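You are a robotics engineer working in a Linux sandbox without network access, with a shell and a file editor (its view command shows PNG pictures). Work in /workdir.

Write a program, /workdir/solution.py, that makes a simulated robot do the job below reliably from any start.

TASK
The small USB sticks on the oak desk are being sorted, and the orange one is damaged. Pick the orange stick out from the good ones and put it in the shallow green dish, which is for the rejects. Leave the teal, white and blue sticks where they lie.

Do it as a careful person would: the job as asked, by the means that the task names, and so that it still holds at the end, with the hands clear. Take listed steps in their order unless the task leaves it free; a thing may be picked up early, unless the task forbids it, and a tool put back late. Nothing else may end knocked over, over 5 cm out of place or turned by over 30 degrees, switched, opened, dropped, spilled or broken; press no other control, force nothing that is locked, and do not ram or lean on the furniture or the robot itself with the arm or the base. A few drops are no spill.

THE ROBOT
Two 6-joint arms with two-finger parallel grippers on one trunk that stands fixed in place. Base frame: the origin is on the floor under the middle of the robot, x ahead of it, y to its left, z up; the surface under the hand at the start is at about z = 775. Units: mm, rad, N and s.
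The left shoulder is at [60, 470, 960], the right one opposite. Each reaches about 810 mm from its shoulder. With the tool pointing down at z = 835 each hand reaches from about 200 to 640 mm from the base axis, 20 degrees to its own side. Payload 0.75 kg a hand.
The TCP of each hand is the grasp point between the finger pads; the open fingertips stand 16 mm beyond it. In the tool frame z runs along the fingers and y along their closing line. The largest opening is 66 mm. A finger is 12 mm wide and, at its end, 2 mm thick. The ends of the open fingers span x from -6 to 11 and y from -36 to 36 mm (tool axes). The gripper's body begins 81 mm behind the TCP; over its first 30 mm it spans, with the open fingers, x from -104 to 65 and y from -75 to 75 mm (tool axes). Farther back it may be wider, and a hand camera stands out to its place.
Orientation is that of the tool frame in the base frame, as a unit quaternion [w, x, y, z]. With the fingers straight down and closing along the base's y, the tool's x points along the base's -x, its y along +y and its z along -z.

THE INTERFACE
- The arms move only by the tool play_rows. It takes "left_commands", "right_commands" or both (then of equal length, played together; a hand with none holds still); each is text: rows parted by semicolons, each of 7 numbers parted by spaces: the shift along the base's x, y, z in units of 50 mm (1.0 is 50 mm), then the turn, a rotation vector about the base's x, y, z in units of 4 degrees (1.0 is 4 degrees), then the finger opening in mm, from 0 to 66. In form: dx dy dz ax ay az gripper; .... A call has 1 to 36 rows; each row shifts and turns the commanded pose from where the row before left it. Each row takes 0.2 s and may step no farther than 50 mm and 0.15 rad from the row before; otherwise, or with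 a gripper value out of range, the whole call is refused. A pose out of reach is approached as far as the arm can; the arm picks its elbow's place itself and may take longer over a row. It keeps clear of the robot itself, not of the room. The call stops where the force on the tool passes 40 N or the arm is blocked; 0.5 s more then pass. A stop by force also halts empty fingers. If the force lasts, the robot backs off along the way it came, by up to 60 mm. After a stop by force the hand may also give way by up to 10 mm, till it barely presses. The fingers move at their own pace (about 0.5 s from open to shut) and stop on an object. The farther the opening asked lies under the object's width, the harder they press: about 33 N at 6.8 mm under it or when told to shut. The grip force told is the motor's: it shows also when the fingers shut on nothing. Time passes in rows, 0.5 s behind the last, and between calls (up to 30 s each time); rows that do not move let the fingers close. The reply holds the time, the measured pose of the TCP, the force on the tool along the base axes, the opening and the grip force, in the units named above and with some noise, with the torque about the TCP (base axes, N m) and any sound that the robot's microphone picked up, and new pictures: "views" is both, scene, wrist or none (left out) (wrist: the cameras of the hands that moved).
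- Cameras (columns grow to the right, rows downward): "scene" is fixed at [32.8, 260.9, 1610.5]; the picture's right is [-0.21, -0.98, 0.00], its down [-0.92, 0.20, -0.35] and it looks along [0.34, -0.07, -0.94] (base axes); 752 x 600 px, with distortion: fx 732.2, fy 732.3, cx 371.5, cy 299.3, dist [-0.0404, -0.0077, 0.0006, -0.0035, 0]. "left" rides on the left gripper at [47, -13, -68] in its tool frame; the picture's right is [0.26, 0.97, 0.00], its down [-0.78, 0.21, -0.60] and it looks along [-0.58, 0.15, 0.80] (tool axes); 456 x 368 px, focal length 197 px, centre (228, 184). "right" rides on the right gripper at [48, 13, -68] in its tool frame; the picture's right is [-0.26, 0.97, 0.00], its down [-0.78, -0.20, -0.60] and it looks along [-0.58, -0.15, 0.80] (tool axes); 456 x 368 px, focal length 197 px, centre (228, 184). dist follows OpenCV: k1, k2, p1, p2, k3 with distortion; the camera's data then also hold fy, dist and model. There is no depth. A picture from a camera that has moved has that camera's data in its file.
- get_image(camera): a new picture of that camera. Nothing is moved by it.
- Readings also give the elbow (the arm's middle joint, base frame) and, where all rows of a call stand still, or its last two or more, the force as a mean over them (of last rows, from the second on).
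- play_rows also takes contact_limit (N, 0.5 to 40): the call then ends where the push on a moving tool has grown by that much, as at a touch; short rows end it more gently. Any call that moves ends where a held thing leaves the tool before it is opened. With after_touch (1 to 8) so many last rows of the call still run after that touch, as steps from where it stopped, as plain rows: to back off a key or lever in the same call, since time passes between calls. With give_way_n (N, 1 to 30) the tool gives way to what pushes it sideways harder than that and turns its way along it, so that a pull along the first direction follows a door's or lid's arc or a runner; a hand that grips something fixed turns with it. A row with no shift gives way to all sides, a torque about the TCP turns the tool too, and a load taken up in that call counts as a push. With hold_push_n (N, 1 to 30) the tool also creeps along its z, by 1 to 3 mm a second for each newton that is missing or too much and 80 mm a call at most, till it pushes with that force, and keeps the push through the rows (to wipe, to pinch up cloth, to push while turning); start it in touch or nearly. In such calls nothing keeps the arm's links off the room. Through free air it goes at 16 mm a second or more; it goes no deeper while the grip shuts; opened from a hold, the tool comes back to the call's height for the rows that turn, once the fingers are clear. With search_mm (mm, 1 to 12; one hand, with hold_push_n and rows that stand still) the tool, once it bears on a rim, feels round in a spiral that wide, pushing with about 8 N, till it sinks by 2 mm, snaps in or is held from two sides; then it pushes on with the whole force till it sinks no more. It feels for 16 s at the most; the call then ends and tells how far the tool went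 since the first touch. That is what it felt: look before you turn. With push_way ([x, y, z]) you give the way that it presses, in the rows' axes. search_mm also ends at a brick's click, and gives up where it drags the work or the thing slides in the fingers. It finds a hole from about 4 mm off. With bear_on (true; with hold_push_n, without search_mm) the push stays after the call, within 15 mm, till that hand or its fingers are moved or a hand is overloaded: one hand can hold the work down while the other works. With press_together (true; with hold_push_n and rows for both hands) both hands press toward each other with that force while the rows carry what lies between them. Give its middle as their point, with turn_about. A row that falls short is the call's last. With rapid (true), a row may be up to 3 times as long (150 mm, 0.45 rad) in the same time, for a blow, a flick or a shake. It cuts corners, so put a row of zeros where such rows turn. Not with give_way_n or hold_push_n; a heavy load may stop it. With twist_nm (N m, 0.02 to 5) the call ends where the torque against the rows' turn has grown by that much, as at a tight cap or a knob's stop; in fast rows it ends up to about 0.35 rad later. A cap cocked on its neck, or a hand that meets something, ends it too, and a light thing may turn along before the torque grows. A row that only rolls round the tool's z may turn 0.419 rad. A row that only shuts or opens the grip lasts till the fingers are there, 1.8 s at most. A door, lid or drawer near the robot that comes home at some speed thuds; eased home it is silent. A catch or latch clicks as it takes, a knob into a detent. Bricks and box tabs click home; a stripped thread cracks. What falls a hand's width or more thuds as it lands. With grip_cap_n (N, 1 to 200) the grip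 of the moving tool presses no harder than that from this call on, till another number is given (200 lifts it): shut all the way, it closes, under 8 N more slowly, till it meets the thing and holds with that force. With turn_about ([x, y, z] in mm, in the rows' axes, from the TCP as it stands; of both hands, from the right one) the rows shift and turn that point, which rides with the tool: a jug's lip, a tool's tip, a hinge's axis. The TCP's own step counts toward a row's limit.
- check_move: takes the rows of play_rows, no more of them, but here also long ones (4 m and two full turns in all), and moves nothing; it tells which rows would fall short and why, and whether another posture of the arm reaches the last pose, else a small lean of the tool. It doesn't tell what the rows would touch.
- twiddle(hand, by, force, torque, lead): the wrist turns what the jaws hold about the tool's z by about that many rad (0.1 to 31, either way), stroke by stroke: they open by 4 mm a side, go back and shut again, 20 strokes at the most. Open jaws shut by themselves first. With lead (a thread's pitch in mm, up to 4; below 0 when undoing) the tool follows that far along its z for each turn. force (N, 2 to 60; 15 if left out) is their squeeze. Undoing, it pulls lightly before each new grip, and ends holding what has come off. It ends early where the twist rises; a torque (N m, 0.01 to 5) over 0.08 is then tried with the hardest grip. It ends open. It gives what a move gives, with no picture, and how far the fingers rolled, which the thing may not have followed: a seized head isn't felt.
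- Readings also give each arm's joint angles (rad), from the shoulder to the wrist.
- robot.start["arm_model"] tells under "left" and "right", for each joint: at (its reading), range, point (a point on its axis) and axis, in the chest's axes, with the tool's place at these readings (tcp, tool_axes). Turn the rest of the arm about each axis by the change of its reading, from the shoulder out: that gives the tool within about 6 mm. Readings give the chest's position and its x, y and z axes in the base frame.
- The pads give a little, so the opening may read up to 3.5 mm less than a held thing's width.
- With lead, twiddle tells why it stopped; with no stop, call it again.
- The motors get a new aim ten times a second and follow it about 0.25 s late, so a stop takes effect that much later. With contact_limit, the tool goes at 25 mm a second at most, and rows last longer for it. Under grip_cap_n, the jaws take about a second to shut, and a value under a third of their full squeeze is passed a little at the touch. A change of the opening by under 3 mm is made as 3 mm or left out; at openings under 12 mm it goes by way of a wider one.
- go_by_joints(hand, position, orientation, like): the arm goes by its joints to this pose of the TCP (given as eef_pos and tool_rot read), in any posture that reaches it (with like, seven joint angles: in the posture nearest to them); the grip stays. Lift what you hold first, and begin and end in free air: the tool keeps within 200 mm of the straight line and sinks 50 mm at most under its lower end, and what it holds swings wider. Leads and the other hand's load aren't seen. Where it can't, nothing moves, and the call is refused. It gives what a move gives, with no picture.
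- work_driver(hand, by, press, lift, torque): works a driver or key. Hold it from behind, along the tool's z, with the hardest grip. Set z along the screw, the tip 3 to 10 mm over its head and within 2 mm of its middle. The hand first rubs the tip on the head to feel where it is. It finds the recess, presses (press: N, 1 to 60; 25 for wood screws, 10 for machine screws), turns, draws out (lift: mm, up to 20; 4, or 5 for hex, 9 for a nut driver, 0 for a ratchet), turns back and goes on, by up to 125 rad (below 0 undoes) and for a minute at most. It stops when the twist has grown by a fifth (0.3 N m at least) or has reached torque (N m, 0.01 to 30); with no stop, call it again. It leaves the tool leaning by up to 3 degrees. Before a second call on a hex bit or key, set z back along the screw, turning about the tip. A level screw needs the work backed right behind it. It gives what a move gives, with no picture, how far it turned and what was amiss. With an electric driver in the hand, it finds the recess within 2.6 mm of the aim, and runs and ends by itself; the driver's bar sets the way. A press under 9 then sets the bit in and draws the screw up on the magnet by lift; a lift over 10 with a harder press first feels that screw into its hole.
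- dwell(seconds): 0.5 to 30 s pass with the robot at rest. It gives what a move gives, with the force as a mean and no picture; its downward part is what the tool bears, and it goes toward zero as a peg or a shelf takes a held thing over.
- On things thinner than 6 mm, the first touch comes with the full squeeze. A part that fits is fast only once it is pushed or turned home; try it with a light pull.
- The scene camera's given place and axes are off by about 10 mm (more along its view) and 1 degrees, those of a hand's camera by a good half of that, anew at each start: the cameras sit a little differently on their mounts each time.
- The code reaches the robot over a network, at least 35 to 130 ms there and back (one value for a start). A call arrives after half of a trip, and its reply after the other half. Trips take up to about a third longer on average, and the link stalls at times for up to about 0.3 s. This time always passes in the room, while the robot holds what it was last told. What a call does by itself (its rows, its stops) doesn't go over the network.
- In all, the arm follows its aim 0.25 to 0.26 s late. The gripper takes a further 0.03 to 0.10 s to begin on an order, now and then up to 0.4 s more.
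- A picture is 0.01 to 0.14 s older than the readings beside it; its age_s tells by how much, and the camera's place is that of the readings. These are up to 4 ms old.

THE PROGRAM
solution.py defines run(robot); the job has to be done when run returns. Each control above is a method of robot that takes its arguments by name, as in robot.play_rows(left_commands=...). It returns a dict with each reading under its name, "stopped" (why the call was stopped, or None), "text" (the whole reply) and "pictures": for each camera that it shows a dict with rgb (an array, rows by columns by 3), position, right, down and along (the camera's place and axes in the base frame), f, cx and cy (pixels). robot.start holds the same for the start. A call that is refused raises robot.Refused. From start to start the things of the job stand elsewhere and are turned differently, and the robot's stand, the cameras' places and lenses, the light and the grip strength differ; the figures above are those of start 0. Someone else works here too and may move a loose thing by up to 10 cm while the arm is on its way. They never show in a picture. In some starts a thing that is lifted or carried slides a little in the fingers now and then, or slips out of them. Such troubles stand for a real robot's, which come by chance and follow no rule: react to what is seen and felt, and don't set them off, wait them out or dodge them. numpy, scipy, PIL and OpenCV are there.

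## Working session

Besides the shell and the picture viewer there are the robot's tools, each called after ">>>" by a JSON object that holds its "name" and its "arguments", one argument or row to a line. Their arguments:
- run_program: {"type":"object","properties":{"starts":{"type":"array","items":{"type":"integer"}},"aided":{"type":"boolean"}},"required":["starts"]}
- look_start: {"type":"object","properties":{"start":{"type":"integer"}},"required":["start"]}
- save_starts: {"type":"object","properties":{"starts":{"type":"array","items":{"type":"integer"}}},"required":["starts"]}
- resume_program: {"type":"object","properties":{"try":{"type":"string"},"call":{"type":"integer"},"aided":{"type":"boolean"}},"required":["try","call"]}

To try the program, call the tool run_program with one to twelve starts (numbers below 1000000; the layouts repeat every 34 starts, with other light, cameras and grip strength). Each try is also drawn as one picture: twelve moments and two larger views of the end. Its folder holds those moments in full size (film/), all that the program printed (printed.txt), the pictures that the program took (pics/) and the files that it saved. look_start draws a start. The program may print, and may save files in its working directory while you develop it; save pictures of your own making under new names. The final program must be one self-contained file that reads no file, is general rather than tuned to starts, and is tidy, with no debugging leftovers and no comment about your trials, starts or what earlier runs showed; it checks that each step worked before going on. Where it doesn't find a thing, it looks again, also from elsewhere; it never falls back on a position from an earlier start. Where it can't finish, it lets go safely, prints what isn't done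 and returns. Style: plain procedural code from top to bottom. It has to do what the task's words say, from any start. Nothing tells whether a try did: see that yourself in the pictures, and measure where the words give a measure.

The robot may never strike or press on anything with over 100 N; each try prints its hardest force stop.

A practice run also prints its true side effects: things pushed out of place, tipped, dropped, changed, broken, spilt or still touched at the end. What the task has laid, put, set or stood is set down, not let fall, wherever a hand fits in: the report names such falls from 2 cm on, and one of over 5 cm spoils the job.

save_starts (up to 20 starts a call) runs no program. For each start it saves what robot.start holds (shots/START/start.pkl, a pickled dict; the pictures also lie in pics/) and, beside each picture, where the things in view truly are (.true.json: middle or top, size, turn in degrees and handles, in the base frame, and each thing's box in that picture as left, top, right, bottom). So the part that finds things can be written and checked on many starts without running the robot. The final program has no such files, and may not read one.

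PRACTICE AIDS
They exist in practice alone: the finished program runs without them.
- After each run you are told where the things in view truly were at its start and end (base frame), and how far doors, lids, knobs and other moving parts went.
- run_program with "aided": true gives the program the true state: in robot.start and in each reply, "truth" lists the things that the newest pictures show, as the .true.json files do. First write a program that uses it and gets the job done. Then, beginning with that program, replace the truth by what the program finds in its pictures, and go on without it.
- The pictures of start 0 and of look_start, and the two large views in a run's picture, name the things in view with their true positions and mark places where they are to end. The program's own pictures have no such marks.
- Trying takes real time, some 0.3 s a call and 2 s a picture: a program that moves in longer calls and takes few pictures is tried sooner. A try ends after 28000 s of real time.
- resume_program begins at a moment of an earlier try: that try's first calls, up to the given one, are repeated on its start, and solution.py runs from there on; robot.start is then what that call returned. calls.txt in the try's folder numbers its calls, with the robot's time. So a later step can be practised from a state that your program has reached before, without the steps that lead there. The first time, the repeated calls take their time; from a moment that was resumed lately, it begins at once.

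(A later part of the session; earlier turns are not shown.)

```bash
cd /workdir; cat > tab.py <<'E'
import pickle,json,glob,numpy as np,os
for i in sorted(int(os.path.basename(p)) for p in glob.glob('shots/*')):
    s=pickle.load(open(f'shots/{i}/start.pkl','rb'))
    th=[]
    for c in ['scene','left','right']:
        for t in json.load(open(f'shots/{i}/pics/000_{c}.true.json'))['things']:
            if 'centre' in t and not any(t['name']==u['name'] and t['centre']==u['centre'] for u in th): th.append(t)
    st=[(int(t['centre'][0]),int(t['centre'][1]),int(t['yaw'])) for t in th if t['name']=='USB stick']
    d=[(t['centre'],t['yaw'],t['size']) for t in th if t['name']=='coin dish']
    print(i,'L',s['left_eef_pos'],'R',s['right_eef_pos'],'chest',s['chest position'],'sh',s['arm_model']['left']['point'][1], 'cam',s['pictures']['scene']['position'],s['pictures']['scene']['f'])
    print('    ',st,d,{tuple(t['size']+t['foot_top_z']) for t in th if t['name']=='USB stick'})
E
python3 tab.py
```

```text
0 L [341.8, 466.1, 1001.0] R [288.8, 18.0, 935.8] chest [-0.0, -0.0, 960.0] sh [60.0, 470.0, 0.0] cam [  32.8  260.9 1610.5] 732.2
     [(311, 404, 63), (325, 496, 124), (430, 490, 4), (444, 388, 74)] [([347.0, 123.0, 781.0], -88.0, [170.0, 120.0, 12.0])] {(18.0, 52.0, 8.0, 775.0, 783.0)}
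1 L [398.1, 127.3, 963.7] R [380.1, -172.6, 958.6] chest [-0.0, 0.1, 960.1] sh [60.0, 470.0, 0.0] cam [  78.  -127.9 1564.6] 779.7
     [(405, 81, 137), (411, 236, 125), (530, 129, 75), (515, 231, 5)] [([436.0, -125.0, 781.0], 123.0, [170.0, 120.0, 12.0])] {(18.0, 52.0, 8.0, 775.0, 783.0)}
2 L [344.5, 322.3, 1009.8] R [289.8, 8.3, 1036.0] chest [-0.1, 0.2, 959.8] sh [60.0, 470.0, 0.0] cam [ 559.9  218.4 1576.7] 779.7
     [(441, 210, -62), (450, 376, 115), (552, 352, -5), (548, 249, 65)] [([414.0, 99.0, 781.0], 166.0, [170.0, 120.0, 12.0])] {(18.0, 52.0, 8.0, 775.0, 783.0)}
3 L [345.2, 288.9, 1063.6] R [352.5, -31.5, 972.3] chest [-0.1, 0.1, 960.0] sh [60.0, 470.0, 0.0] cam [ 198.9  101.3 1587.2] 779.7
     [(460, 205, 85), (338, 356, 125), (443, 352, 5), (459, 250, 75)] [([470.0, 35.0, 781.0], -7.0, [170.0, 120.0, 12.0])] {(18.0, 52.0, 8.0, 775.0, 783.0)}
4 L [369.6, 444.8, 991.6] R [352.9, 16.1, 961.3] chest [-0.1, 0.0, 960.0] sh [60.0, 470.0, 0.0] cam [ 160.9  156.3 1595.2] 779.7
     [(396, 438, 109), (443, 494, 125), (547, 488, 5), (562, 387, 75)] [([502.0, 239.0, 781.0], -83.0, [170.0, 120.0, 12.0])] {(18.0, 52.0, 8.0, 775.0, 783.0)}
5 L [338.9, 308.6, 1064.0] R [352.9, 16.2, 963.6] chest [-0.0, 0.1, 960.0] sh [60.0, 470.0, 0.0] cam [ 428.4  169.8 1600.6] 779.7
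     [(413, 260, 127), (471, 369, 114), (568, 242, 64), (572, 344, -6)] [([469.0, 54.0, 781.0], 96.0, [170.0, 120.0, 12.0])] {(18.0, 52.0, 8.0, 775.0, 783.0)}
6 L [344.7, 407.0, 1042.4] R [353.6, 1.4, 974.1] chest [0.0, 0.1, 960.1] sh [60.0, 470.0, 0.0] cam [ 119.   135.1 1608.8] 779.7
     [(349, 452, -119), (379, 535, 124), (497, 427, 74), (483, 529, 4)] [([425.0, 201.0, 781.0], 44.0, [170.0, 120.0, 12.0])] {(18.0, 52.0, 8.0, 775.0, 783.0)}
7 L [339.9, 466.9, 998.5] R [285.5, 47.5, 934.8] chest [0.1, 0.1, 960.0] sh [60.0, 470.0, 0.0] cam [  57.7  267.8 1618.9] 730.1
     [(261, 304, 70), (380, 480, 3), (276, 488, 123), (392, 377, 73)] [([352.0, 124.0, 781.0], 122.0, [170.0, 120.0, 12.0])] {(18.0, 52.0, 8.0, 775.0, 783.0)}
8 L [424.2, 427.5, 1059.4] R [289.3, 15.8, 994.7] chest [0.0, 0.0, 959.9] sh [60.0, 470.0, 0.0] cam [  59.9  152.9 1615.3] 779.7
     [(421, 226, -128), (441, 383, -4), (339, 405, 116), (440, 281, 66)] [([352.0, 64.0, 781.0], 29.0, [170.0, 120.0, 12.0])] {(18.0, 52.0, 8.0, 775.0, 783.0)}
9 L [375.8, 401.5, 1008.6] R [288.5, -23.3, 1037.9] chest [-0.1, -0.1, 960.2] sh [60.0, 470.0, 0.0] cam [ 146.7  260.5 1607.6] 766.0
     [(421, 327, 177), (507, 382, 123), (611, 373, 3), (622, 271, 73)] [([455.0, 27.0, 781.0], -98.0, [170.0, 120.0, 12.0])] {(18.0, 52.0, 8.0, 775.0, 783.0)}
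10 L [412.4, 434.1, 1036.4] R [290.0, 2.9, 1048.7] chest [0.1, -0.1, 960.0] sh [60.0, 470.0, 0.0] cam [ 201.5  210.9 1637.1] 735.8
     [(364, 331, 66), (384, 448, 114), (486, 424, -6), (481, 321, 64)] [([452.0, 74.0, 781.0], 154.0, [170.0, 120.0, 12.0])] {(18.0, 52.0, 8.0, 775.0, 783.0)}
11 L [322.1, 148.0, 1056.1] R [328.2, -132.7, 1021.3] chest [0.0, 0.1, 960.1] sh [60.0, 470.0, 0.0] cam [ 111.   171.  1562.9] 766.6
     [(388, 165, -3), (337, 229, 118), (441, 108, 68), (439, 210, -2)] [([400.0, -111.0, 781.0], 141.0, [170.0, 120.0, 12.0])] {(18.0, 52.0, 8.0, 775.0, 783.0)}
12 L [396.8, 416.4, 985.3] R [288.5, 19.3, 935.0] chest [0.3, 0.2, 960.1] sh [60.0, 470.0, 0.0] cam [ 481.4  307.3 1611.1] 779.7
     [(341, 327, 3), (376, 176, 66), (377, 279, -4), (274, 300, 116)] [([403.0, 30.0, 781.0], -89.0, [170.0, 120.0, 12.0])] {(18.0, 52.0, 8.0, 775.0, 783.0)}
13 L [383.2, 168.2, 970.8] R [331.3, -125.3, 1012.9] chest [-0.3, -0.1, 960.1] sh [60.0, 470.0, 0.0] cam [ 121.1    8.5 1641.4] 725.8
     [(279, 136, -31), (403, 179, 73), (391, 281, 3), (287, 289, 123)] [([359.0, -130.0, 781.0], 148.0, [170.0, 120.0, 12.0])] {(18.0, 52.0, 8.0, 775.0, 783.0)}
14 L [399.2, 439.0, 990.9] R [290.2, -9.5, 1064.7] chest [0.1, -0.0, 960.0] sh [60.0, 470.0, 0.0] cam [  54.3  218.5 1980.7] 779.7
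     [(415, 270, 101), (359, 438, 119), (462, 423, -1), (468, 320, 69)] [([427.0, 63.0, 781.0], -22.0, [170.0, 120.0, 12.0])] {(18.0, 52.0, 8.0, 775.0, 783.0)}
15 L [346.6, 383.9, 1056.8] R [289.9, -8.3, 1033.7] chest [-0.2, 0.0, 960.0] sh [60.0, 470.0, 0.0] cam [ 383.7  238.1 1615. ] 779.7
     [(432, 217, -133), (407, 389, 120), (510, 375, 0), (516, 272, 70)] [([429.0, 75.0, 781.0], -146.0, [170.0, 120.0, 12.0])] {(18.0, 52.0, 8.0, 775.0, 783.0)}
16 L [375.9, 411.5, 1057.9] R [290.3, -0.6, 1041.6] chest [-0.2, 0.0, 960.0] sh [60.0, 470.0, 0.0] cam [  39.6  315.8 1585.5] 779.7
     [(265, 396, 171), (413, 385, 74), (400, 487, 4), (295, 493, 124)] [([378.0, 113.0, 781.0], -116.0, [170.0, 120.0, 12.0])] {(18.0, 52.0, 8.0, 775.0, 783.0)}
17 L [283.9, 389.7, 1052.8] R [289.0, 4.7, 935.3] chest [-0.1, -0.1, 960.0] sh [60.0, 470.0, 0.0] cam [ 352.3  218.6 1608.1] 779.7
     [(283, 326, -70), (300, 436, 121), (404, 425, 1), (413, 322, 71)] [([391.0, 137.0, 781.0], 107.0, [170.0, 120.0, 12.0])] {(18.0, 52.0, 8.0, 775.0, 783.0)}
18 L [317.4, 356.4, 1040.8] R [353.0, 13.9, 966.5] chest [0.2, 0.2, 960.0] sh [60.0, 470.0, 0.0] cam [  41.1  149.5 1601.2] 779.7
     [(279, 456, -60), (424, 447, 74), (307, 555, 124), (411, 549, 4)] [([368.0, 191.0, 781.0], 124.0, [170.0, 120.0, 12.0])] {(18.0, 52.0, 8.0, 775.0, 783.0)}
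19 L [357.6, 454.1, 1006.3] R [286.1, 40.0, 934.9] chest [-0.1, -0.0, 960.1] sh [60.0, 470.0, 0.0] cam [ 151.1  281.  1592.1] 779.7
     [(332, 329, 154), (323, 419, 124), (427, 413, 4), (441, 311, 74)] [([445.0, 160.0, 781.0], -87.0, [170.0, 120.0, 12.0])] {(18.0, 52.0, 8.0, 775.0, 783.0)}
20 L [403.3, 436.4, 985.3] R [287.8, 26.8, 936.2] chest [-0.0, 0.0, 960.2] sh [60.0, 470.0, 0.0] cam [ 187.2  274.1 1650.8] 779.7
     [(339, 475, 108), (481, 513, 76), (464, 614, 6), (360, 616, 126)] [([503.0, 355.0, 781.0], -106.0, [170.0, 120.0, 12.0])] {(18.0, 52.0, 8.0, 775.0, 783.0)}
21 L [387.9, 419.7, 971.8] R [353.1, -14.5, 973.5] chest [0.0, -0.0, 959.9] sh [60.0, 470.0, 0.0] cam [  36.9  251.4 1599.4] 777.7
     [(334, 223, -127), (389, 353, 5), (284, 358, 125), (404, 251, 75)] [([440.0, 26.0, 781.0], 123.0, [170.0, 120.0, 12.0])] {(18.0, 52.0, 8.0, 775.0, 783.0)}
22 L [391.9, 399.3, 1034.7] R [353.5, -12.9, 983.6] chest [-0.0, -0.0, 959.8] sh [60.0, 470.0, 0.0] cam [ 177.9  105.5 1646.8] 631.9
     [(356, 263, 148), (425, 372, 4), (321, 378, 124), (439, 270, 74)] [([316.0, 57.0, 781.0], -109.0, [170.0, 120.0, 12.0])] {(18.0, 52.0, 8.0, 775.0, 783.0)}
23 L [392.9, 364.5, 1065.2] R [280.5, -74.4, 1029.5] chest [-0.1, 0.1, 960.0] sh [60.0, 470.0, 0.0] cam [  86.8  152.  1589.1] 779.7
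     [(380, 184, 146), (348, 319, 122), (452, 308, 2), (462, 206, 72)] [([426.0, 3.0, 781.0], 158.0, [170.0, 120.0, 12.0])] {(18.0, 52.0, 8.0, 775.0, 783.0)}
24 L [311.3, 169.0, 1057.9] R [337.5, -106.7, 1036.2] chest [0.1, -0.0, 960.1] sh [60.0, 470.0, 0.0] cam [ 450.8   23.5 1616.3] 731.5
     [(395, 161, -41), (416, 302, 114), (513, 175, 64), (517, 278, -6)] [([449.0, -71.0, 781.0], 139.0, [170.0, 120.0, 12.0])] {(18.0, 52.0, 8.0, 775.0, 783.0)}
25 L [329.8, 313.7, 1048.7] R [353.6, -7.1, 966.1] chest [-0.1, 0.1, 959.9] sh [60.0, 470.0, 0.0] cam [ 129.1   44.2 1661.6] 576.8
     [(481, 284, -6), (328, 400, 116), (429, 275, 66), (430, 378, -4)] [([340.0, -6.0, 781.0], -42.0, [170.0, 120.0, 12.0])] {(18.0, 52.0, 8.0, 775.0, 783.0)}
26 L [325.5, 141.0, 1026.8] R [388.1, -154.1, 968.8] chest [0.1, -0.1, 960.1] sh [60.0, 470.0, 0.0] cam [ 261.1  -25.2 1598. ] 779.7
     [(503, 41, 127), (386, 205, 125), (490, 200, 5), (505, 98, 75)] [([424.0, -101.0, 781.0], 37.0, [170.0, 120.0, 12.0])] {(18.0, 52.0, 8.0, 775.0, 783.0)}
27 L [283.4, 64.9, 1060.4] R [422.0, -270.2, 994.7] chest [0.1, 0.0, 960.2] sh [60.0, 470.0, 0.0] cam [ 127.8 -173.5 1625.4] 730.2
     [(288, 30, -59), (323, 160, 115), (421, 33, 65), (425, 136, -5)] [([364.0, -129.0, 781.0], -13.0, [170.0, 120.0, 12.0])] {(18.0, 52.0, 8.0, 775.0, 783.0)}
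28 L [351.9, 445.9, 979.2] R [287.6, 32.2, 934.5] chest [0.1, 0.1, 960.0] sh [60.0, 470.0, 0.0] cam [   2.1  298.5 1587.4] 779.7
     [(303, 333, 79), (305, 444, 122), (409, 434, 2), (419, 332, 72)] [([309.0, 155.0, 781.0], 86.0, [170.0, 120.0, 12.0])] {(18.0, 52.0, 8.0, 775.0, 783.0)}
29 L [470.6, 370.4, 1006.1] R [349.1, -59.4, 984.1] chest [-0.1, -0.1, 960.1] sh [60.0, 470.0, 0.0] cam [ 219.8   66.  1614.3] 720.0
     [(466, 198, 114), (479, 318, 118), (582, 300, -2), (584, 197, 68)] [([434.0, 23.0, 781.0], 61.0, [170.0, 120.0, 12.0])] {(18.0, 52.0, 8.0, 775.0, 783.0)}
30 L [386.1, 266.7, 1035.5] R [345.1, -77.3, 1020.0] chest [0.1, 0.2, 959.9] sh [60.0, 470.0, 0.0] cam [ 527.8  140.7 1626.6] 774.1
     [(411, 233, 112), (421, 297, 114), (523, 273, -6), (519, 171, 64)] [([524.0, -3.0, 781.0], -132.0, [170.0, 120.0, 12.0])] {(18.0, 52.0, 8.0, 775.0, 783.0)}
31 L [359.6, 451.6, 977.1] R [284.0, 54.4, 934.0] chest [0.0, -0.1, 960.2] sh [60.0, 470.0, 0.0] cam [-121.7  190.  1929.9] 779.7
     [(280, 364, -33), (404, 462, 6), (300, 465, 126), (421, 360, 76)] [([353.0, 120.0, 781.0], 16.0, [170.0, 120.0, 12.0])] {(18.0, 52.0, 8.0, 775.0, 783.0)}
32 L [369.0, 196.0, 974.2] R [326.9, -136.4, 1021.3] chest [0.1, 0.1, 959.9] sh [60.0, 470.0, 0.0] cam [ 406.8  -13.9 1593.4] 779.7
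     [(455, 79, 57), (405, 310, 116), (506, 185, 66), (507, 288, -4)] [([425.0, -67.0, 781.0], -121.0, [170.0, 120.0, 12.0])] {(18.0, 52.0, 8.0, 775.0, 783.0)}
33 L [401.3, 415.7, 965.2] R [353.1, -17.3, 958.3] chest [-0.1, -0.1, 959.8] sh [60.0, 470.0, 0.0] cam [ 250.3  100.5 1640.1] 779.7
     [(400, 214, 99), (422, 441, 6), (318, 444, 126), (439, 340, 76)] [([375.0, 41.0, 781.0], -23.0, [170.0, 120.0, 12.0])] {(18.0, 52.0, 8.0, 775.0, 783.0)}
34 L [339.5, 494.2, 991.7] R [287.8, 29.3, 935.3] chest [0.0, 0.0, 959.9] sh [60.0, 470.0, 0.0] cam [ -73.   -17.7 1924.4] 779.7
     [(311, 404, 63), (325, 496, 124), (429, 490, 4), (443, 388, 74)] [([347.0, 123.0, 781.0], -88.0, [170.0, 120.0, 12.0])] {(18.0, 52.0, 8.0, 775.0, 783.0)}
35 L [318.5, 155.2, 1018.8] R [388.0, -154.4, 976.8] chest [0.1, 0.0, 960.0] sh [60.0, 470.0, 0.0] cam [ 249.9   26.7 1601.6] 765.3
     [(405, 81, 137), (411, 236, 125), (515, 231, 5), (530, 129, 75)] [([436.0, -125.0, 781.0], 123.0, [170.0, 120.0, 12.0])] {(18.0, 52.0, 8.0, 775.0, 783.0)}
36 L [371.6, 367.1, 1009.6] R [289.3, -12.6, 1004.5] chest [-0.1, -0.1, 960.0] sh [60.0, 470.0, 0.0] cam [ 601.5  164.8 1579.5] 779.7
     [(441, 210, -62), (450, 376, 115), (552, 352, -5), (548, 249, 65)] [([414.0, 99.0, 781.0], 166.0, [170.0, 120.0, 12.0])] {(18.0, 52.0, 8.0, 775.0, 783.0)}
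37 L [401.3, 384.1, 963.4] R [352.8, -28.6, 956.4] chest [0.0, 0.2, 960.1] sh [60.0, 470.0, 0.0] cam [ 239.   255.2 1619.9] 779.7
     [(460, 205, 85), (443, 352, 5), (338, 356, 125), (459, 250, 75)] [([470.0, 35.0, 781.0], -7.0, [170.0, 120.0, 12.0])] {(18.0, 52.0, 8.0, 775.0, 783.0)}
38 L [381.1, 455.7, 1018.2] R [287.9, 27.5, 974.8] chest [-0.3, 0.0, 959.9] sh [60.0, 470.0, 0.0] cam [ 439.7  180.6 1621.2] 779.7
     [(396, 438, 109), (443, 494, 125), (547, 488, 5), (562, 386, 75)] [([502.0, 239.0, 781.0], -83.0, [170.0, 120.0, 12.0])] {(18.0, 52.0, 8.0, 775.0, 783.0)}
39 L [388.9, 459.6, 1059.1] R [353.6, 3.9, 967.8] chest [-0.1, 0.1, 960.0] sh [60.0, 470.0, 0.0] cam [ 630.9  201.1 1607.5] 761.2
     [(413, 260, 127), (471, 369, 114), (572, 344, -6), (568, 242, 64)] [([469.0, 54.0, 781.0], 96.0, [170.0, 120.0, 12.0])] {(18.0, 52.0, 8.0, 775.0, 783.0)}
```

```bash
cd /workdir; cat > dev.py <<'E'
import pickle,json,glob,numpy as np,os,cv2
def starts(): return sorted(int(os.path.basename(p)) for p in glob.glob('shots/*'))
def load(i):
    s=pickle.load(open(f'shots/{i}/start.pkl','rb'))
    th=[]
    for c in ['scene','left','right']:
        for t in json.load(open(f'shots/{i}/pics/000_{c}.true.json'))['things']:
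            if 'centre' in t and not any(t['name']==u['name'] and t['centre']==u['centre'] for u in th): th.append(t)
    return s,th
def project(p,P):
    d=np.asarray(P,float)-p['position']
    z=d@np.asarray(p['along']);x=d@np.asarray(p['right'])/z;y=d@np.asarray(p['down'])/z
    k1,k2,p1,p2,k3=p.get('dist',[0]*5)
    r2=x*x+y*y;g=1+k1*r2+k2*r2*r2+k3*r2**3
    u=x*g+2*p1*x*y+p2*(r2+2*x*x);v=y*g+p1*(r2+2*y*y)+2*p2*x*y
    return np.stack([p['cx']+p['f']*u,p['cy']+p.get('fy',p['f'])*v],-1)
def top(p,c,half,z,s=1.0):
    n=int(2*half/s)
    g=(np.arange(n)-n/2+.5)*s
    X,Y=np.meshgrid(c[0]-g,c[1]-g,indexing='ij')
    uv=project(p,np.stack([X,Y,np.full_like(X,z)],-1)).astype(np.float32)
    return cv2.remap(p['rgb'],uv[...,0],uv[...,1],cv2.INTER_LINEAR)
def grid(ims,n):
    ims=list(ims)
    while len(ims)%n: ims.append(np.zeros_like(ims[0]))
    return np.vstack([np.hstack(ims[i:i+n]) for i in range(0,len(ims),n)])
E
python3 -c "
from dev import *
for cam in ['scene','left']:
  ims=[]
  for i in starts():
    s,th=load(i)
    t=[t for t in th if t['name']=='USB stick'][0]
    im=top(s['pictures'][cam],t['centre'],70,783,0.7)[:,:,::-1].copy()
    cv2.putText(im,str(i),(5,20),0,.6,(0,255,255),2);cv2.drawMarker(im,(100,100),(0,0,0),0,8)
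    ims.append(im)
  cv2.imwrite(f'pics/o_{cam}.png',grid(ims,8))
"
```

```text
(no output)
```

View /workdir/pics/o_scene.png

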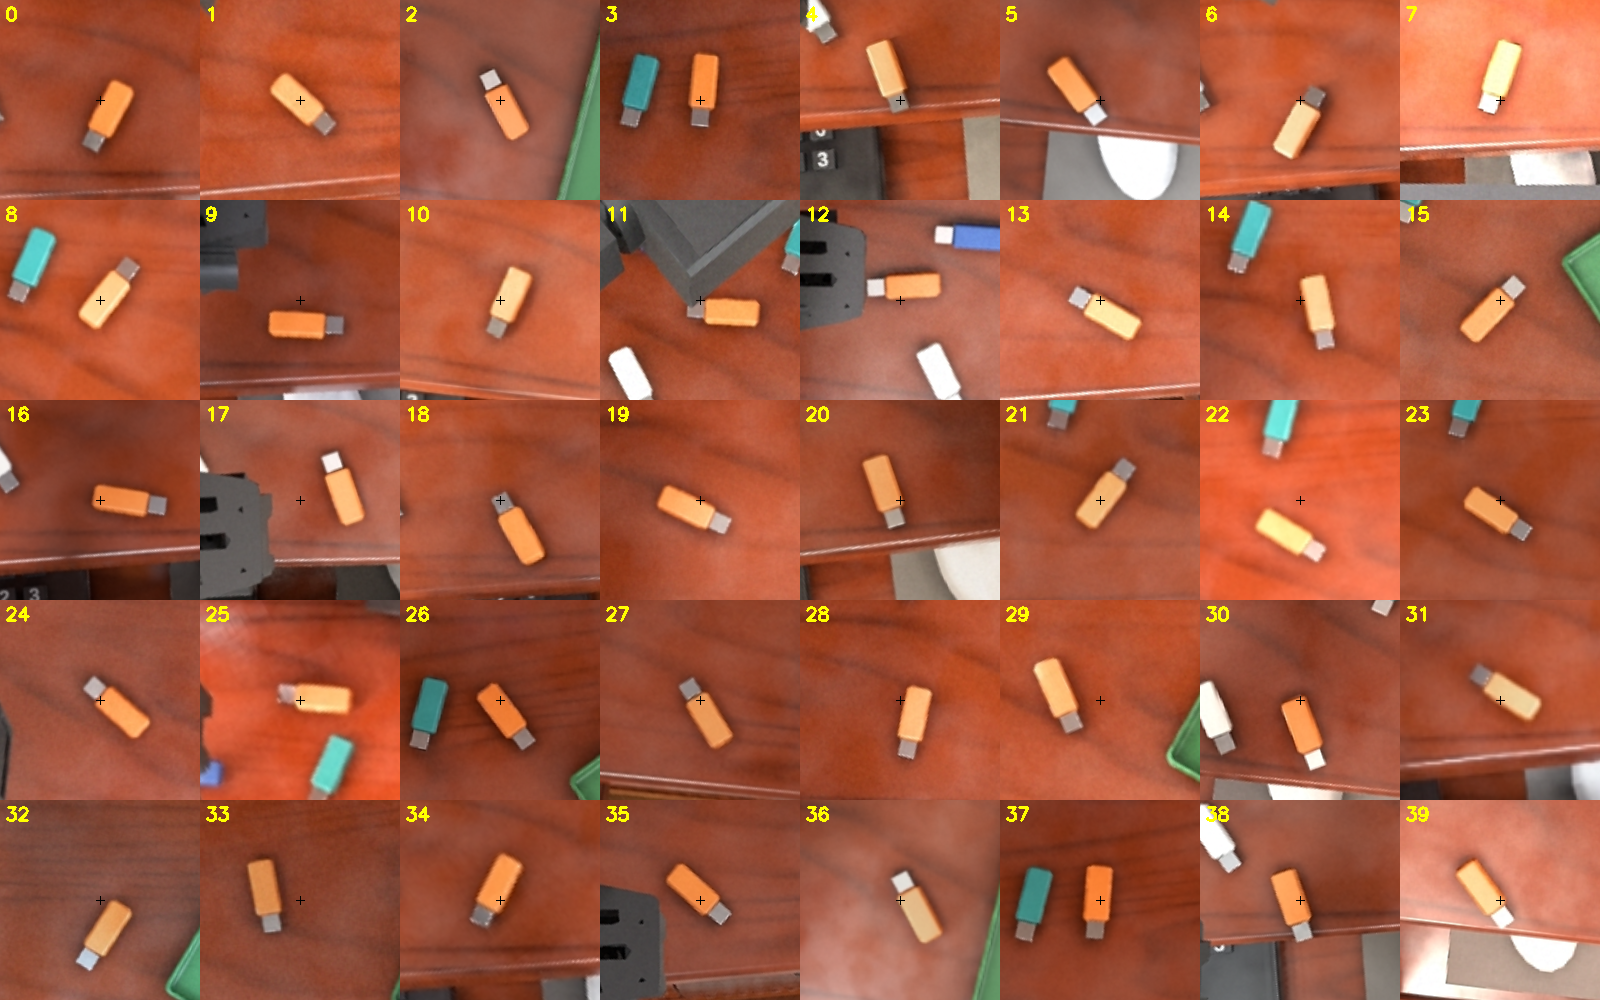

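View /workdir/pics/o_left.png

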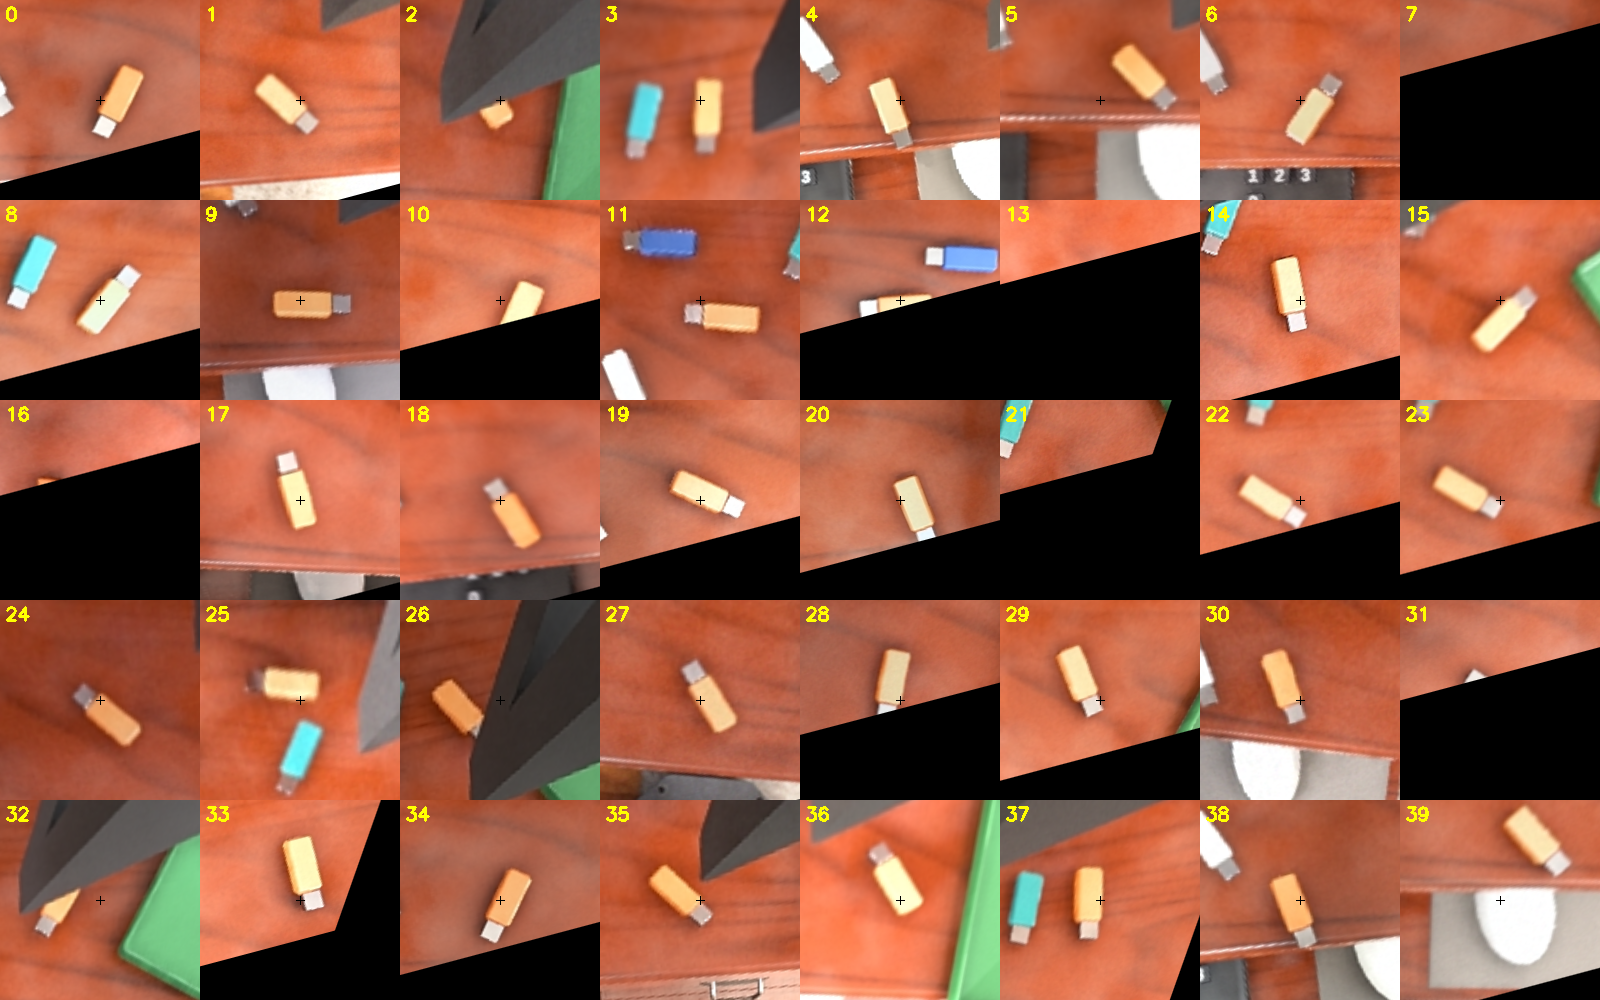

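```bash
cd /workdir; cat > solution.py <<'E'
import numpy as np, pickle
from scipy.spatial.transform import Rotation as Rot
LOG=[]
def pose(r,h):
    w,x,y,z=r[h+'_tool_rot']; return np.array(r[h+'_eef_pos'],float),Rot.from_quat([x,y,z,w])
def down(yaw,tilt=0):
    return Rot.from_euler('z',yaw)*Rot.from_euler('y',-tilt)*Rot.from_euler('y',np.pi)
def run(robot):
    h='left'
    p,R=pose(robot.start,h); cmd=[p,R]
    LOG.append(('start',robot.start))
    def go(P,Q,gap,step=30,tag='',still=0,**kw):
        d=np.array(P,float)-cmd[0]; rv=(Q*cmd[1].inv()).as_rotvec()
        n=int(max(1,np.ceil(np.linalg.norm(d)/step),np.ceil(np.linalg.norm(rv)/0.12)))
        row=' '.join('%.4f'%v for v in [*(d/n/50),*(np.degrees(rv)/n/4),gap])
        r=robot.play_rows(**{h+'_commands':';'.join([row]*n+['0 0 0 0 0 0 %.1f'%gap]*still)},**kw)
        cmd[:]=[np.array(P,float),Q]
        p,R=pose(r,h)
        print(tag,'t',r['t'],'cmd',np.round(P,1),'err',np.round(p-P,1),np.round(np.degrees((R*Q.inv()).as_rotvec()),2),'F',r[h+'_contact_force'],'gap',r[h+'_finger_gap'],r[h+'_grip_force'],r['stopped'])
        if r['stopped']: print(r['text']); cmd[:]=[p,R]
        LOG.append((tag,r)); pickle.dump(LOG,open('log.pkl','wb'))
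        return r
    T=robot.start['truth']
    print(type(T), str(T)[:600])
    things=T if isinstance(T,list) else T['things']
    s=[t for t in things if t['name']=='USB stick'][0]
    d=[t for t in things if t['name']=='coin dish' and 'centre' in t][0]
    yaw=np.radians((s['yaw']+90+90)%180-90)
    c=np.array(s['centre'][:2])+6*np.array([-np.sin(np.radians(s['yaw'])),np.cos(np.radians(s['yaw']))])*0
    Q=down(yaw)
    r=go([*c,920],Q,66,tag='hi',views='both'); print(r['text'])
    go([*c,920],Q,66,tag='same',still=3)
    go([*c,870],Q,44,tag='mid',views='wrist')
    go([*c,830],Q,44,tag='low',views='wrist')
    go([*c,815],Q,44,tag='low2',views='wrist')
    go([*c,775],Q,44,tag='touch',step=4,contact_limit=6,views='both')
    go(cmd[0],cmd[1],44,tag='stay',still=3)
    go(cmd[0]+[0,0,2],cmd[1],44,tag='up2',still=3,views='wrist')
    go(cmd[0],cmd[1],8,tag='close',still=3,views='wrist')
    go(cmd[0]+[0,0,35],cmd[1],8,tag='lift',step=10,views='both')
    e=np.array(d['centre'][:2])
    go([*e,cmd[0][2]],cmd[1],8,tag='carry',step=20,views='both')
    go([*e,775],cmd[1],8,tag='touch',step=4,contact_limit=6,views='wrist')
    go(cmd[0],cmd[1],34,tag='open',still=3,views='wrist')
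    go(cmd[0]+[0,0,100],cmd[1],34,tag='up',views='both')
    go(cmd[0],cmd[1],0,tag='shut',still=3,views='wrist')
    for x in (560,600,640,680):
        print(robot.check_move(left_commands='%.3f %.3f -2 0 0 0 30'%((60+x*.6-cmd[0][0])/50,(470-x*.8-cmd[0][1])/50)))
E
```

```text
(no output)
```

>>> {"name": "run_program", "arguments": {
  "starts": [0],
  "aided": true
}}

```text
start 0: the program ran to its end; ended at 26 s after 19 calls; force stops 0; side effects: none; picture: runs/003_start0/film.png
truly, at the start (base frame, mm): USB stick middle [311.0, 404.0, 779.0], turned 63.0 degrees; coin dish top [347.0, 123.0, 778.0], turned -88.0 degrees; coin dish middle [347.0, 123.0, 781.0], turned -88.0 degrees; USB stick middle [325.0, 496.0, 779.0], turned 124.0 degrees; USB stick middle [430.0, 490.0, 779.0], turned 4.0 degrees; USB stick middle [444.0, 388.0, 779.0], turned 74.0 degrees; keyboard pad6 key middle [268.0, 516.0, 682.0], slid to -0.0 (shut 0.0, open 3.0); keyboard pad5 key middle [266.0, 540.0, 682.0], slid to -0.0 (shut 0.0, open 3.0); keyboard pad3 key middle [244.0, 514.0, 682.0], slid to -0.0 (shut 0.0, open 3.0); keyboard pad2 key middle [242.0, 538.0, 682.0], slid to -0.0 (shut 0.0, open 3.0); keyboard pad4 key middle [265.0, 564.0, 682.0], slid to -0.0 (shut 0.0, open 3.0); keyboard pad1 key middle [241.0, 562.0, 682.0], slid to -0.0 (shut 0.0, open 3.0); computer mouse middle [261.0, 338.0, 685.0], turned -71.0 degrees; keyboard pad0 key middle [217.0, 560.0, 682.0], slid to -0.0 (shut 0.0, open 3.0); keyboard enter key middle [242.0, 633.0, 682.0], slid to -0.0 (shut 0.0, open 3.0); mouse pad middle [267.0, 313.0, 666.0], turned -86.0 degrees
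truly, at the end (base frame, mm): USB stick middle [350.0, 123.0, 783.0], turned 63.0 degrees; coin dish top [347.0, 123.0, 778.0], turned -88.0 degrees; coin dish middle [347.0, 123.0, 781.0], turned -88.0 degrees; USB stick middle [444.0, 388.0, 779.0], turned 74.0 degrees; mouse pad middle [267.0, 313.0, 666.0], turned -86.0 degrees; computer mouse middle [261.0, 338.0, 685.0], turned -71.0 degrees; USB stick middle [430.0, 490.0, 779.0], turned 4.0 degrees; label printer print key middle [696.0, -70.0, 877.0], slid to -0.0 (shut 0.0, open 3.0); laptop lid middle [684.0, 365.0, 793.0], turned to -0.0 degrees (shut 0.0, open 100.0); laptop middle [685.0, 365.0, 782.0], turned -90.0 degrees; label printer middle [751.0, -16.0, 825.0], turned -86.0 degrees
truly, parts that move: keyboard pad6 key slides from 0 (shut) to 3 (open) mm: -0 at the start, -0 to -0 on the way, -0 at the end; keyboard pad5 key slides from 0 (shut) to 3 (open) mm: -0 at the start, -0 to -0 on the way, -0 at the end; keyboard pad3 key slides from 0 (shut) to 3 (open) mm: -0 at the start, -0 to -0 on the way, -0 at the end; keyboard pad2 key slides from 0 (shut) to 3 (open) mm: -0 at the start, -0 to -0 on the way, -0 at the end; keyboard pad4 key slides from 0 (shut) to 3 (open) mm: -0 at the start, -0 to -0 on the way, -0 at the end; keyboard pad1 key slides from 0 (shut) to 3 (open) mm: -0 at the start, -0 to -0 on the way, -0 at the end; keyboard pad0 key slides from 0 (shut) to 3 (open) mm: -0 at the start, -0 to -0 on the way, -0 at the end; keyboard enter key slides from 0 (shut) to 3 (open) mm: -0 at the start, -0 to -0 on the way, -0 at the end
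]}, {'name': 'laptop lid', 'centre': [684.0, 365.0, 793.0], 'handles': [[561.0, 364.0, 793.0]], 'moves': 'turns', 'axis': [-0.01, 1.0, 0.0], 'pivot': [800.0, 366.0, 797.0], 'now': -0.0, 'shut_open': [0.0, 100.0]}, {'name': 'laptop', 'centre': [685.0, 365.0, 782.0], 'size': [330.0, 230.0, 14.0], 'yaw': -90.0, 'tilt': 0, 'foot_top_z': [775.0, 789.0]}, {'name': 'label printer', 'centre': [751.0, -16.0, 825.0], 'size': [170.0, 225.0, 100.0], 'yaw': -86.0, 'tilt': 0, 'foot_top_z': [775.0, 875.0]}], 'pictures': {}}
{'stopped': None, 'text': 'left hand would fall short: row 1 (row 1: the arm would meet the other arm; short by 205.0 mm and 0.0 rad; no clear posture reaches the last pose from here)', 'left hand would fall short': 'row 1 (row 1: the arm would meet the other arm; short by 205.0 mm and 0.0 rad; no clear posture reaches the last pose from here)', 'truth': [{'name': 'USB stick', 'centre': [350.0, 123.0, 783.0], 'size': [18.0, 52.0, 8.0], 'yaw': 63.0, 'tilt': 0, 'foot_top_z': [779.0, 787.0]}, {'name': 'coin dish', 'top': [347.0, 123.0, 778.0], 'size': [158.0, 108.0], 'yaw': -88.0}, {'name': 'coin dish', 'centre': [347.0, 123.0, 781.0], 'size': [170.0, 120.0, 12.0], 'yaw': -88.0, 'tilt': 0, 'foot_top_z': [775.0, 787.0]}, {'name': 'USB stick', 'centre': [444.0, 388.0, 779.0], 'size': [18.0, 52.0, 8.0], 'yaw': 74.0, 'tilt': 0, 'foot_top_z': [775.0, 783.0]}, {'name': 'mouse pad', 'centre': [267.0, 313.0, 666.0], 'size': [190.0, 160.0, 3.0], 'yaw': -86.0, 'tilt': 0, 'foot_top_z': [665.0, 668.0]}, {'name': 'computer mouse', 'centre': [261.0, 338.0, 685.0], 'size': [62.0, 108.0, 34.0], 'yaw': -71.0, 'tilt': 0, 'foot_top_z': [668.0, 702.0]}, {'name': 'USB stick', 'centre': [430.0, 490.0, 779.0], 'size': [18.0, 52.0, 8.0], 'yaw': 4.0, 'tilt': 0, 'foot_top_z': [775.0, 783.0]}, {'name':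 'label printer print key', 'centre': [696.0, -70.0, 877.0], 'handles': [[696.0, -70.0, 880.0]], 'moves': 'slides', 'axis': [0.0, 0.0, -1.0], 'now': -0.0, 'shut_open': [0.0, 3.0]}, {'name': 'laptop lid', 'centre': [684.0, 365.0, 793.0], 'handles': [[561.0, 364.0, 793.0]], 'moves': 'turns', 'axis': [-0.01, 1.0, 0.0], 'pivot': [800.0, 366.0, 797.0], 'now': -0.0, 'shut_open': [0.0, 100.0]}, {'name': 'laptop', 'centre': [685.0, 365.0, 782.0], 'size': [330.0, 230.0, 14.0], 'yaw': -90.0, 'tilt': 0, 'foot_top_z': [775.0, 789.0]}, {'name': 'label printer', 'centre': [751.0, -16.0, 825.0], 'size': [170.0, 225.0, 100.0], 'yaw': -86.0, 'tilt': 0, 'foot_top_z': [775.0, 875.0]}], 'pictures': {}}
```

```bash
cd /workdir/runs/003_start0; ls . pics film; cut -c1-330 printed.txt | head -70; cat calls.txt | cut -c1-150
```

```text
.:
calls.txt
film
film.png
log.pkl
pics
printed.txt
solution.py

film:
00_0s.png
01_1s.png
02_1s.png
03_8s.png
04_8s.png
05_14s.png
06_14s.png
07_17s.png
08_17s.png
09_23s.png
10_23s.png
11_26s.png

pics:
000_left.json
000_left.png
000_right.json
000_right.png
000_scene.json
000_scene.png
001_left.json
001_left.png
001_scene.json
001_scene.png
003_left.json
003_left.png
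004_left.json
004_left.png
005_left.json
005_left.png
006_left.json
006_left.png
006_scene.json
006_scene.png
008_left.json
008_left.png
009_left.json
009_left.png
010_left.json
010_left.png
010_scene.json
010_scene.png
011_left.json
011_left.png
011_scene.json
011_scene.png
012_left.json
012_left.png
013_left.json
013_left.png
014_left.json
014_left.png
014_scene.json
014_scene.png
015_left.json
015_left.png
<class 'list'> [{'name': 'USB stick', 'centre': [311.0, 404.0, 779.0], 'size': [18.0, 52.0, 8.0], 'yaw': 63.0, 'tilt': 0, 'foot_top_z': [775.0, 783.0]}, {'name': 'coin dish', 'top': [347.0, 123.0, 778.0], 'size': [158.0, 108.0], 'yaw': -88.0}, {'name': 'coin dish', 'centre': [347.0, 123.0, 781.0], 'size': [170.0, 120.0, 12.0], '
hi t 1.4 cmd [311. 404. 920.] err [1.9 1.4 6.3] [-0.41 -0.73  0.65] F [3.2, 0.4, 6.8] gap 66.1 0.0 None
t: 1.4
left_eef_pos: [312.9, 405.4, 926.3]
left_tool_rot: [0.007, 0.228, 0.974, -0.002]
left_contact_force: [3.2, 0.4, 6.8]
left_wrist_torque: [0.11, 0.28, 0.03]
left_finger_gap: 66.1
left_grip_force: 0.0
left_joint angles: [0.248, -0.22, 0.0, 2.276, 0.003, 1.073, -0.216]
left_elbow: [53.0, 472.0, 1266.0]
right_eef_pos: [288.8, 18.0, 935.7]
right_tool_rot: [-0.003, -0.001, 1.0, -0.007]
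right_contact_force: [1.8, 4.1, 2.1]
right_wrist_torque: [-0.15, 0.15, 0.03]
right_finger_gap: 66.1
right_grip_force: 0.1
right_joint angles: [1.133, 0.719, 0.0, 0.888, 0.0, 1.55, 1.129]
right_elbow: [163.1, -251.0, 1146.9]
left joints allow a turn about the tool's z of: [2.793, -3.142]
chest position: [-0.0, -0.0, 960.0]
chest axes: [[1.0, 0.0, 0.0], [0.0, 1.0, 0.0], [0.0, 0.0, 1.0]]
same t 2.8 cmd [311. 404. 920.] err [1.1 0.9 5.5] [-0.41 -0.73  0.4 ] F [2.8, 0.3, 6.9] gap 66.1 0.0 None
mid t 3.8 cmd [311. 404. 870.] err [1.4 0.6 6.8] [-0.41 -0.73 -0.07] F [2.5, 0.4, 6.9] gap 43.9 0.0 None
low t 4.8 cmd [311. 404. 830.] err [1.3 0.5 5.9] [-0.41 -0.73 -0.07] F [4.0, -1.1, 6.5] gap 43.9 0.0 None
low2 t 5.6 cmd [311. 404. 815.] err [1.2 0.5 5.1] [-0.41 -0.73 -0.07] F [3.5, -1.1, 6.7] gap 43.9 0.0 None
touch t 8.1 cmd [311. 404. 775.] err [ 2.2  0.1 16. ] [-0.44 -0.84 -0.18] F [-4.9, 1.8, 1.1] gap 43.9 0.1 stopped in row 9 (left hand): the force on the tool changed by as much as was asked; the commanded pose now lies on the row's line, as far along as the tool got
t: 8.1
left_eef_pos: [313.2, 404.1, 791.0]
left_tool_rot: [0.008, 0.235, 0.972, -0.002]
left_contact_force: [-4.9, 1.8, 1.1]
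left_wrist_torque: [-0.21, -0.31, -0.07]
left_finger_gap: 43.9
left_grip_force: 0.1
left_joint angles: [0.253, 0.15, 0.0, 2.449, 0.005, 0.529, -0.227]
left_elbow: [159.9, 444.1, 1247.9]
right_eef_pos: [288.9, 18.0, 935.7]
right_tool_rot: [-0.003, -0.001, 1.0, -0.007]
right_contact_force: [2.7, 3.2, 1.0]
right_wrist_torque: [-0.14, 0.15, 0.04]
right_finger_gap: 66.1
right_grip_force: 0.0
right_joint angles: [1.133, 0.719, 0.0, 0.888, 0.0, 1.55, 1.129]
right_elbow: [163.1, -251.0, 1146.9]
left joints allow a turn about the tool's z of: [2.793, -3.316]
chest position: [-0.0, -0.1, 960.0]
chest axes: [[1.0, 0.0, 0.0], [0.0, 1.0, 0.0001], [0.0, -0.0001, 1.0]]
stopped in row 9 (left hand): the force on the tool changed by as much as was asked; the commanded pose now lies on the row's line, as far along as the tool got
stay t 9.5 cmd [313.2 404.1 791. ] err [-0.1  0.   0. ] [-0.    0.    0.11] F [-3.5, 1.1, 0.0] gap 43.9 0.0 None
up2 t 10.9 cmd [313.2 404.1 793. ] err [-1.7  0.3 -1.6] [0.24 0.53 0.22] F [2.2, 0.1, -3.1] gap 43.9 0.0 None
close t 12.5 cmd [313.2 404.1 793. ] err [-1.7  0.4 -1.6] [0.24 0.53 0.22] F [-2.6, 0.7, 0.4] gap 16.9 29.3 None
lift t 13.9 cmd [313.2 404.1 828. ] err [-5.1  1.1 -6. ] [0.46 1.42 0.22] F [-2.0, -0.3, -11.0] gap 16.9 29.8 None
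carry t 17.5 cmd [347. 123. 828.] err [ 0.7  4.8 -2.7] [0.5  0.12 0.25] F [-10.3, 13.4, 1.1] gap 16.9 29.6 None
touch t 19.6 cmd [347. 123. 775.] err [ 3.   1.8 30.7] [ 0.55 -0.13  0.25] F [6.6, -6.7, -3.1] gap 16.9 29.3 stopped in row 8 (left hand): the force on the tool changed by as much as was asked; the commanded pose now lies on the row's line, as far along as the tool got
t: 19.6
left_eef_pos: [350.0, 124.8, 805.7]
left_tool_rot: [0.008, 0.233, 0.973, 0.003]
left_contact_force: [6.6, -6.7, -3.1]
left_wrist_torque: [-0.37, -0.17, 0.01]
left_finger_gap: 16.9
left_grip_force: 29.3
left_joint angles: [0.878, 0.552, 0.0, 1.656, -0.016, 0.925, 0.417]
left_elbow: [192.9, 309.9, 1184.0]
right_eef_pos: [288.9, 18.0, 935.7]
right_tool_rot: [-0.003, -0.001, 1.0, -0.008]
right_contact_force: [2.2, 3.0, 1.5]
right_wrist_torque: [-0.12, 0.15, 0.04]
right_finger_gap: 66.1
right_grip_force: 0.1
right_joint angles: [1.133, 0.719, 0.0, 0.888, 0.0, 1.55, 1.129]
1 1.4 s play_rows
2 2.8 s play_rows
3 3.8 s play_rows
4 4.8 s play_rows
5 5.6 s play_rows
6 8.1 s play_rows
7 9.5 s play_rows
8 10.9 s play_rows
9 12.5 s play_rows
10 13.9 s play_rows
11 17.5 s play_rows
12 19.6 s play_rows
13 22.1 s play_rows
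14 23.5 s play_rows
15 25.1 s play_rows
16 25.2 s check_move
17 25.3 s check_move
18 25.4 s check_move
19 25.5 s check_move
```

View /workdir/runs/003_start0/film.png

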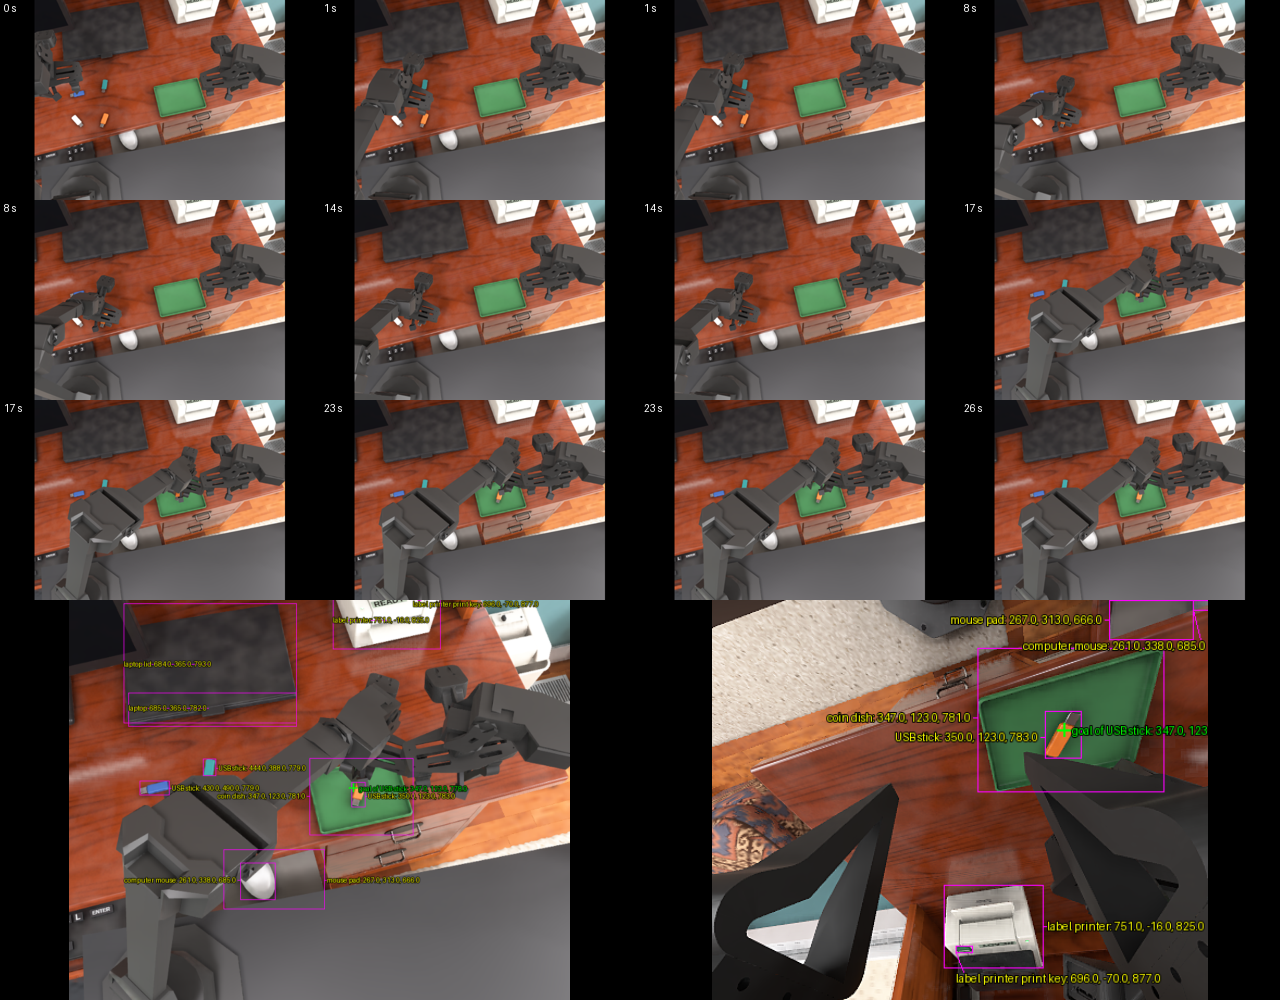

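```bash
cd /workdir; python3 -c "
from dev import *
ims=[]
for f in sorted(glob.glob('runs/003_start0/pics/0*_left.png'))[1:]:
    im=cv2.imread(f);cv2.putText(im,f[-12:-9],(5,20),0,.6,(0,255,255),2);ims.append(im)
cv2.imwrite('pics/w.png',grid(ims,4))
"; grep -a "cmd" runs/003_start0/printed.txt | tail -3 | cut -c1-250; grep -a -o "^{'stopped': None, 'text': '[^']*'" runs/003_start0/printed.txt
```

```text
open t 22.1 cmd [350.  124.8 805.7] err [-0.2 -0.2  0. ] [-0.08  0.14 -0.  ] F [0.7, -2.3, 1.3] gap 33.8 0.0 None
up t 23.5 cmd [350.  124.8 905.7] err [ -1.3  13.4 -29.3] [4.45 2.35 0.24] F [1.5, 5.6, -23.3] gap 33.8 0.0 None
shut t 25.1 cmd [350.  124.8 905.7] err [ -0.9  13.6 -27.8] [4.34 2.38 0.01] F [2.4, 5.0, -22.3] gap 0.0 25.6 None
{'stopped': None, 'text': 'left hand would fall short: row 1 (row 1: the arm would meet the other arm; short by 81.0 mm and 0.0 rad; no clear posture reaches the last pose from here; it does with the tool turned by [-0.227, 0.122, 0.0] rad about the base axes)'
{'stopped': None, 'text': 'left hand would fall short: row 1 (row 1: the arm would meet the other arm; short by 127.0 mm and 0.0 rad; no clear posture reaches the last pose from here; it does with the tool turned by [-0.471, 0.244, -0.017] rad about the base axes)'
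{'stopped': None, 'text': 'left hand would fall short: row 1 (row 1: the arm would meet the other arm; short by 166.0 mm and 0.0 rad; no clear posture reaches the last pose from here; it does with the tool turned by [-0.506, -0.157, -0.017] rad about the base axes)'
{'stopped': None, 'text': 'left hand would fall short: row 1 (row 1: the arm would meet the other arm; short by 205.0 mm and 0.0 rad; no clear posture reaches the last pose from here)'
```

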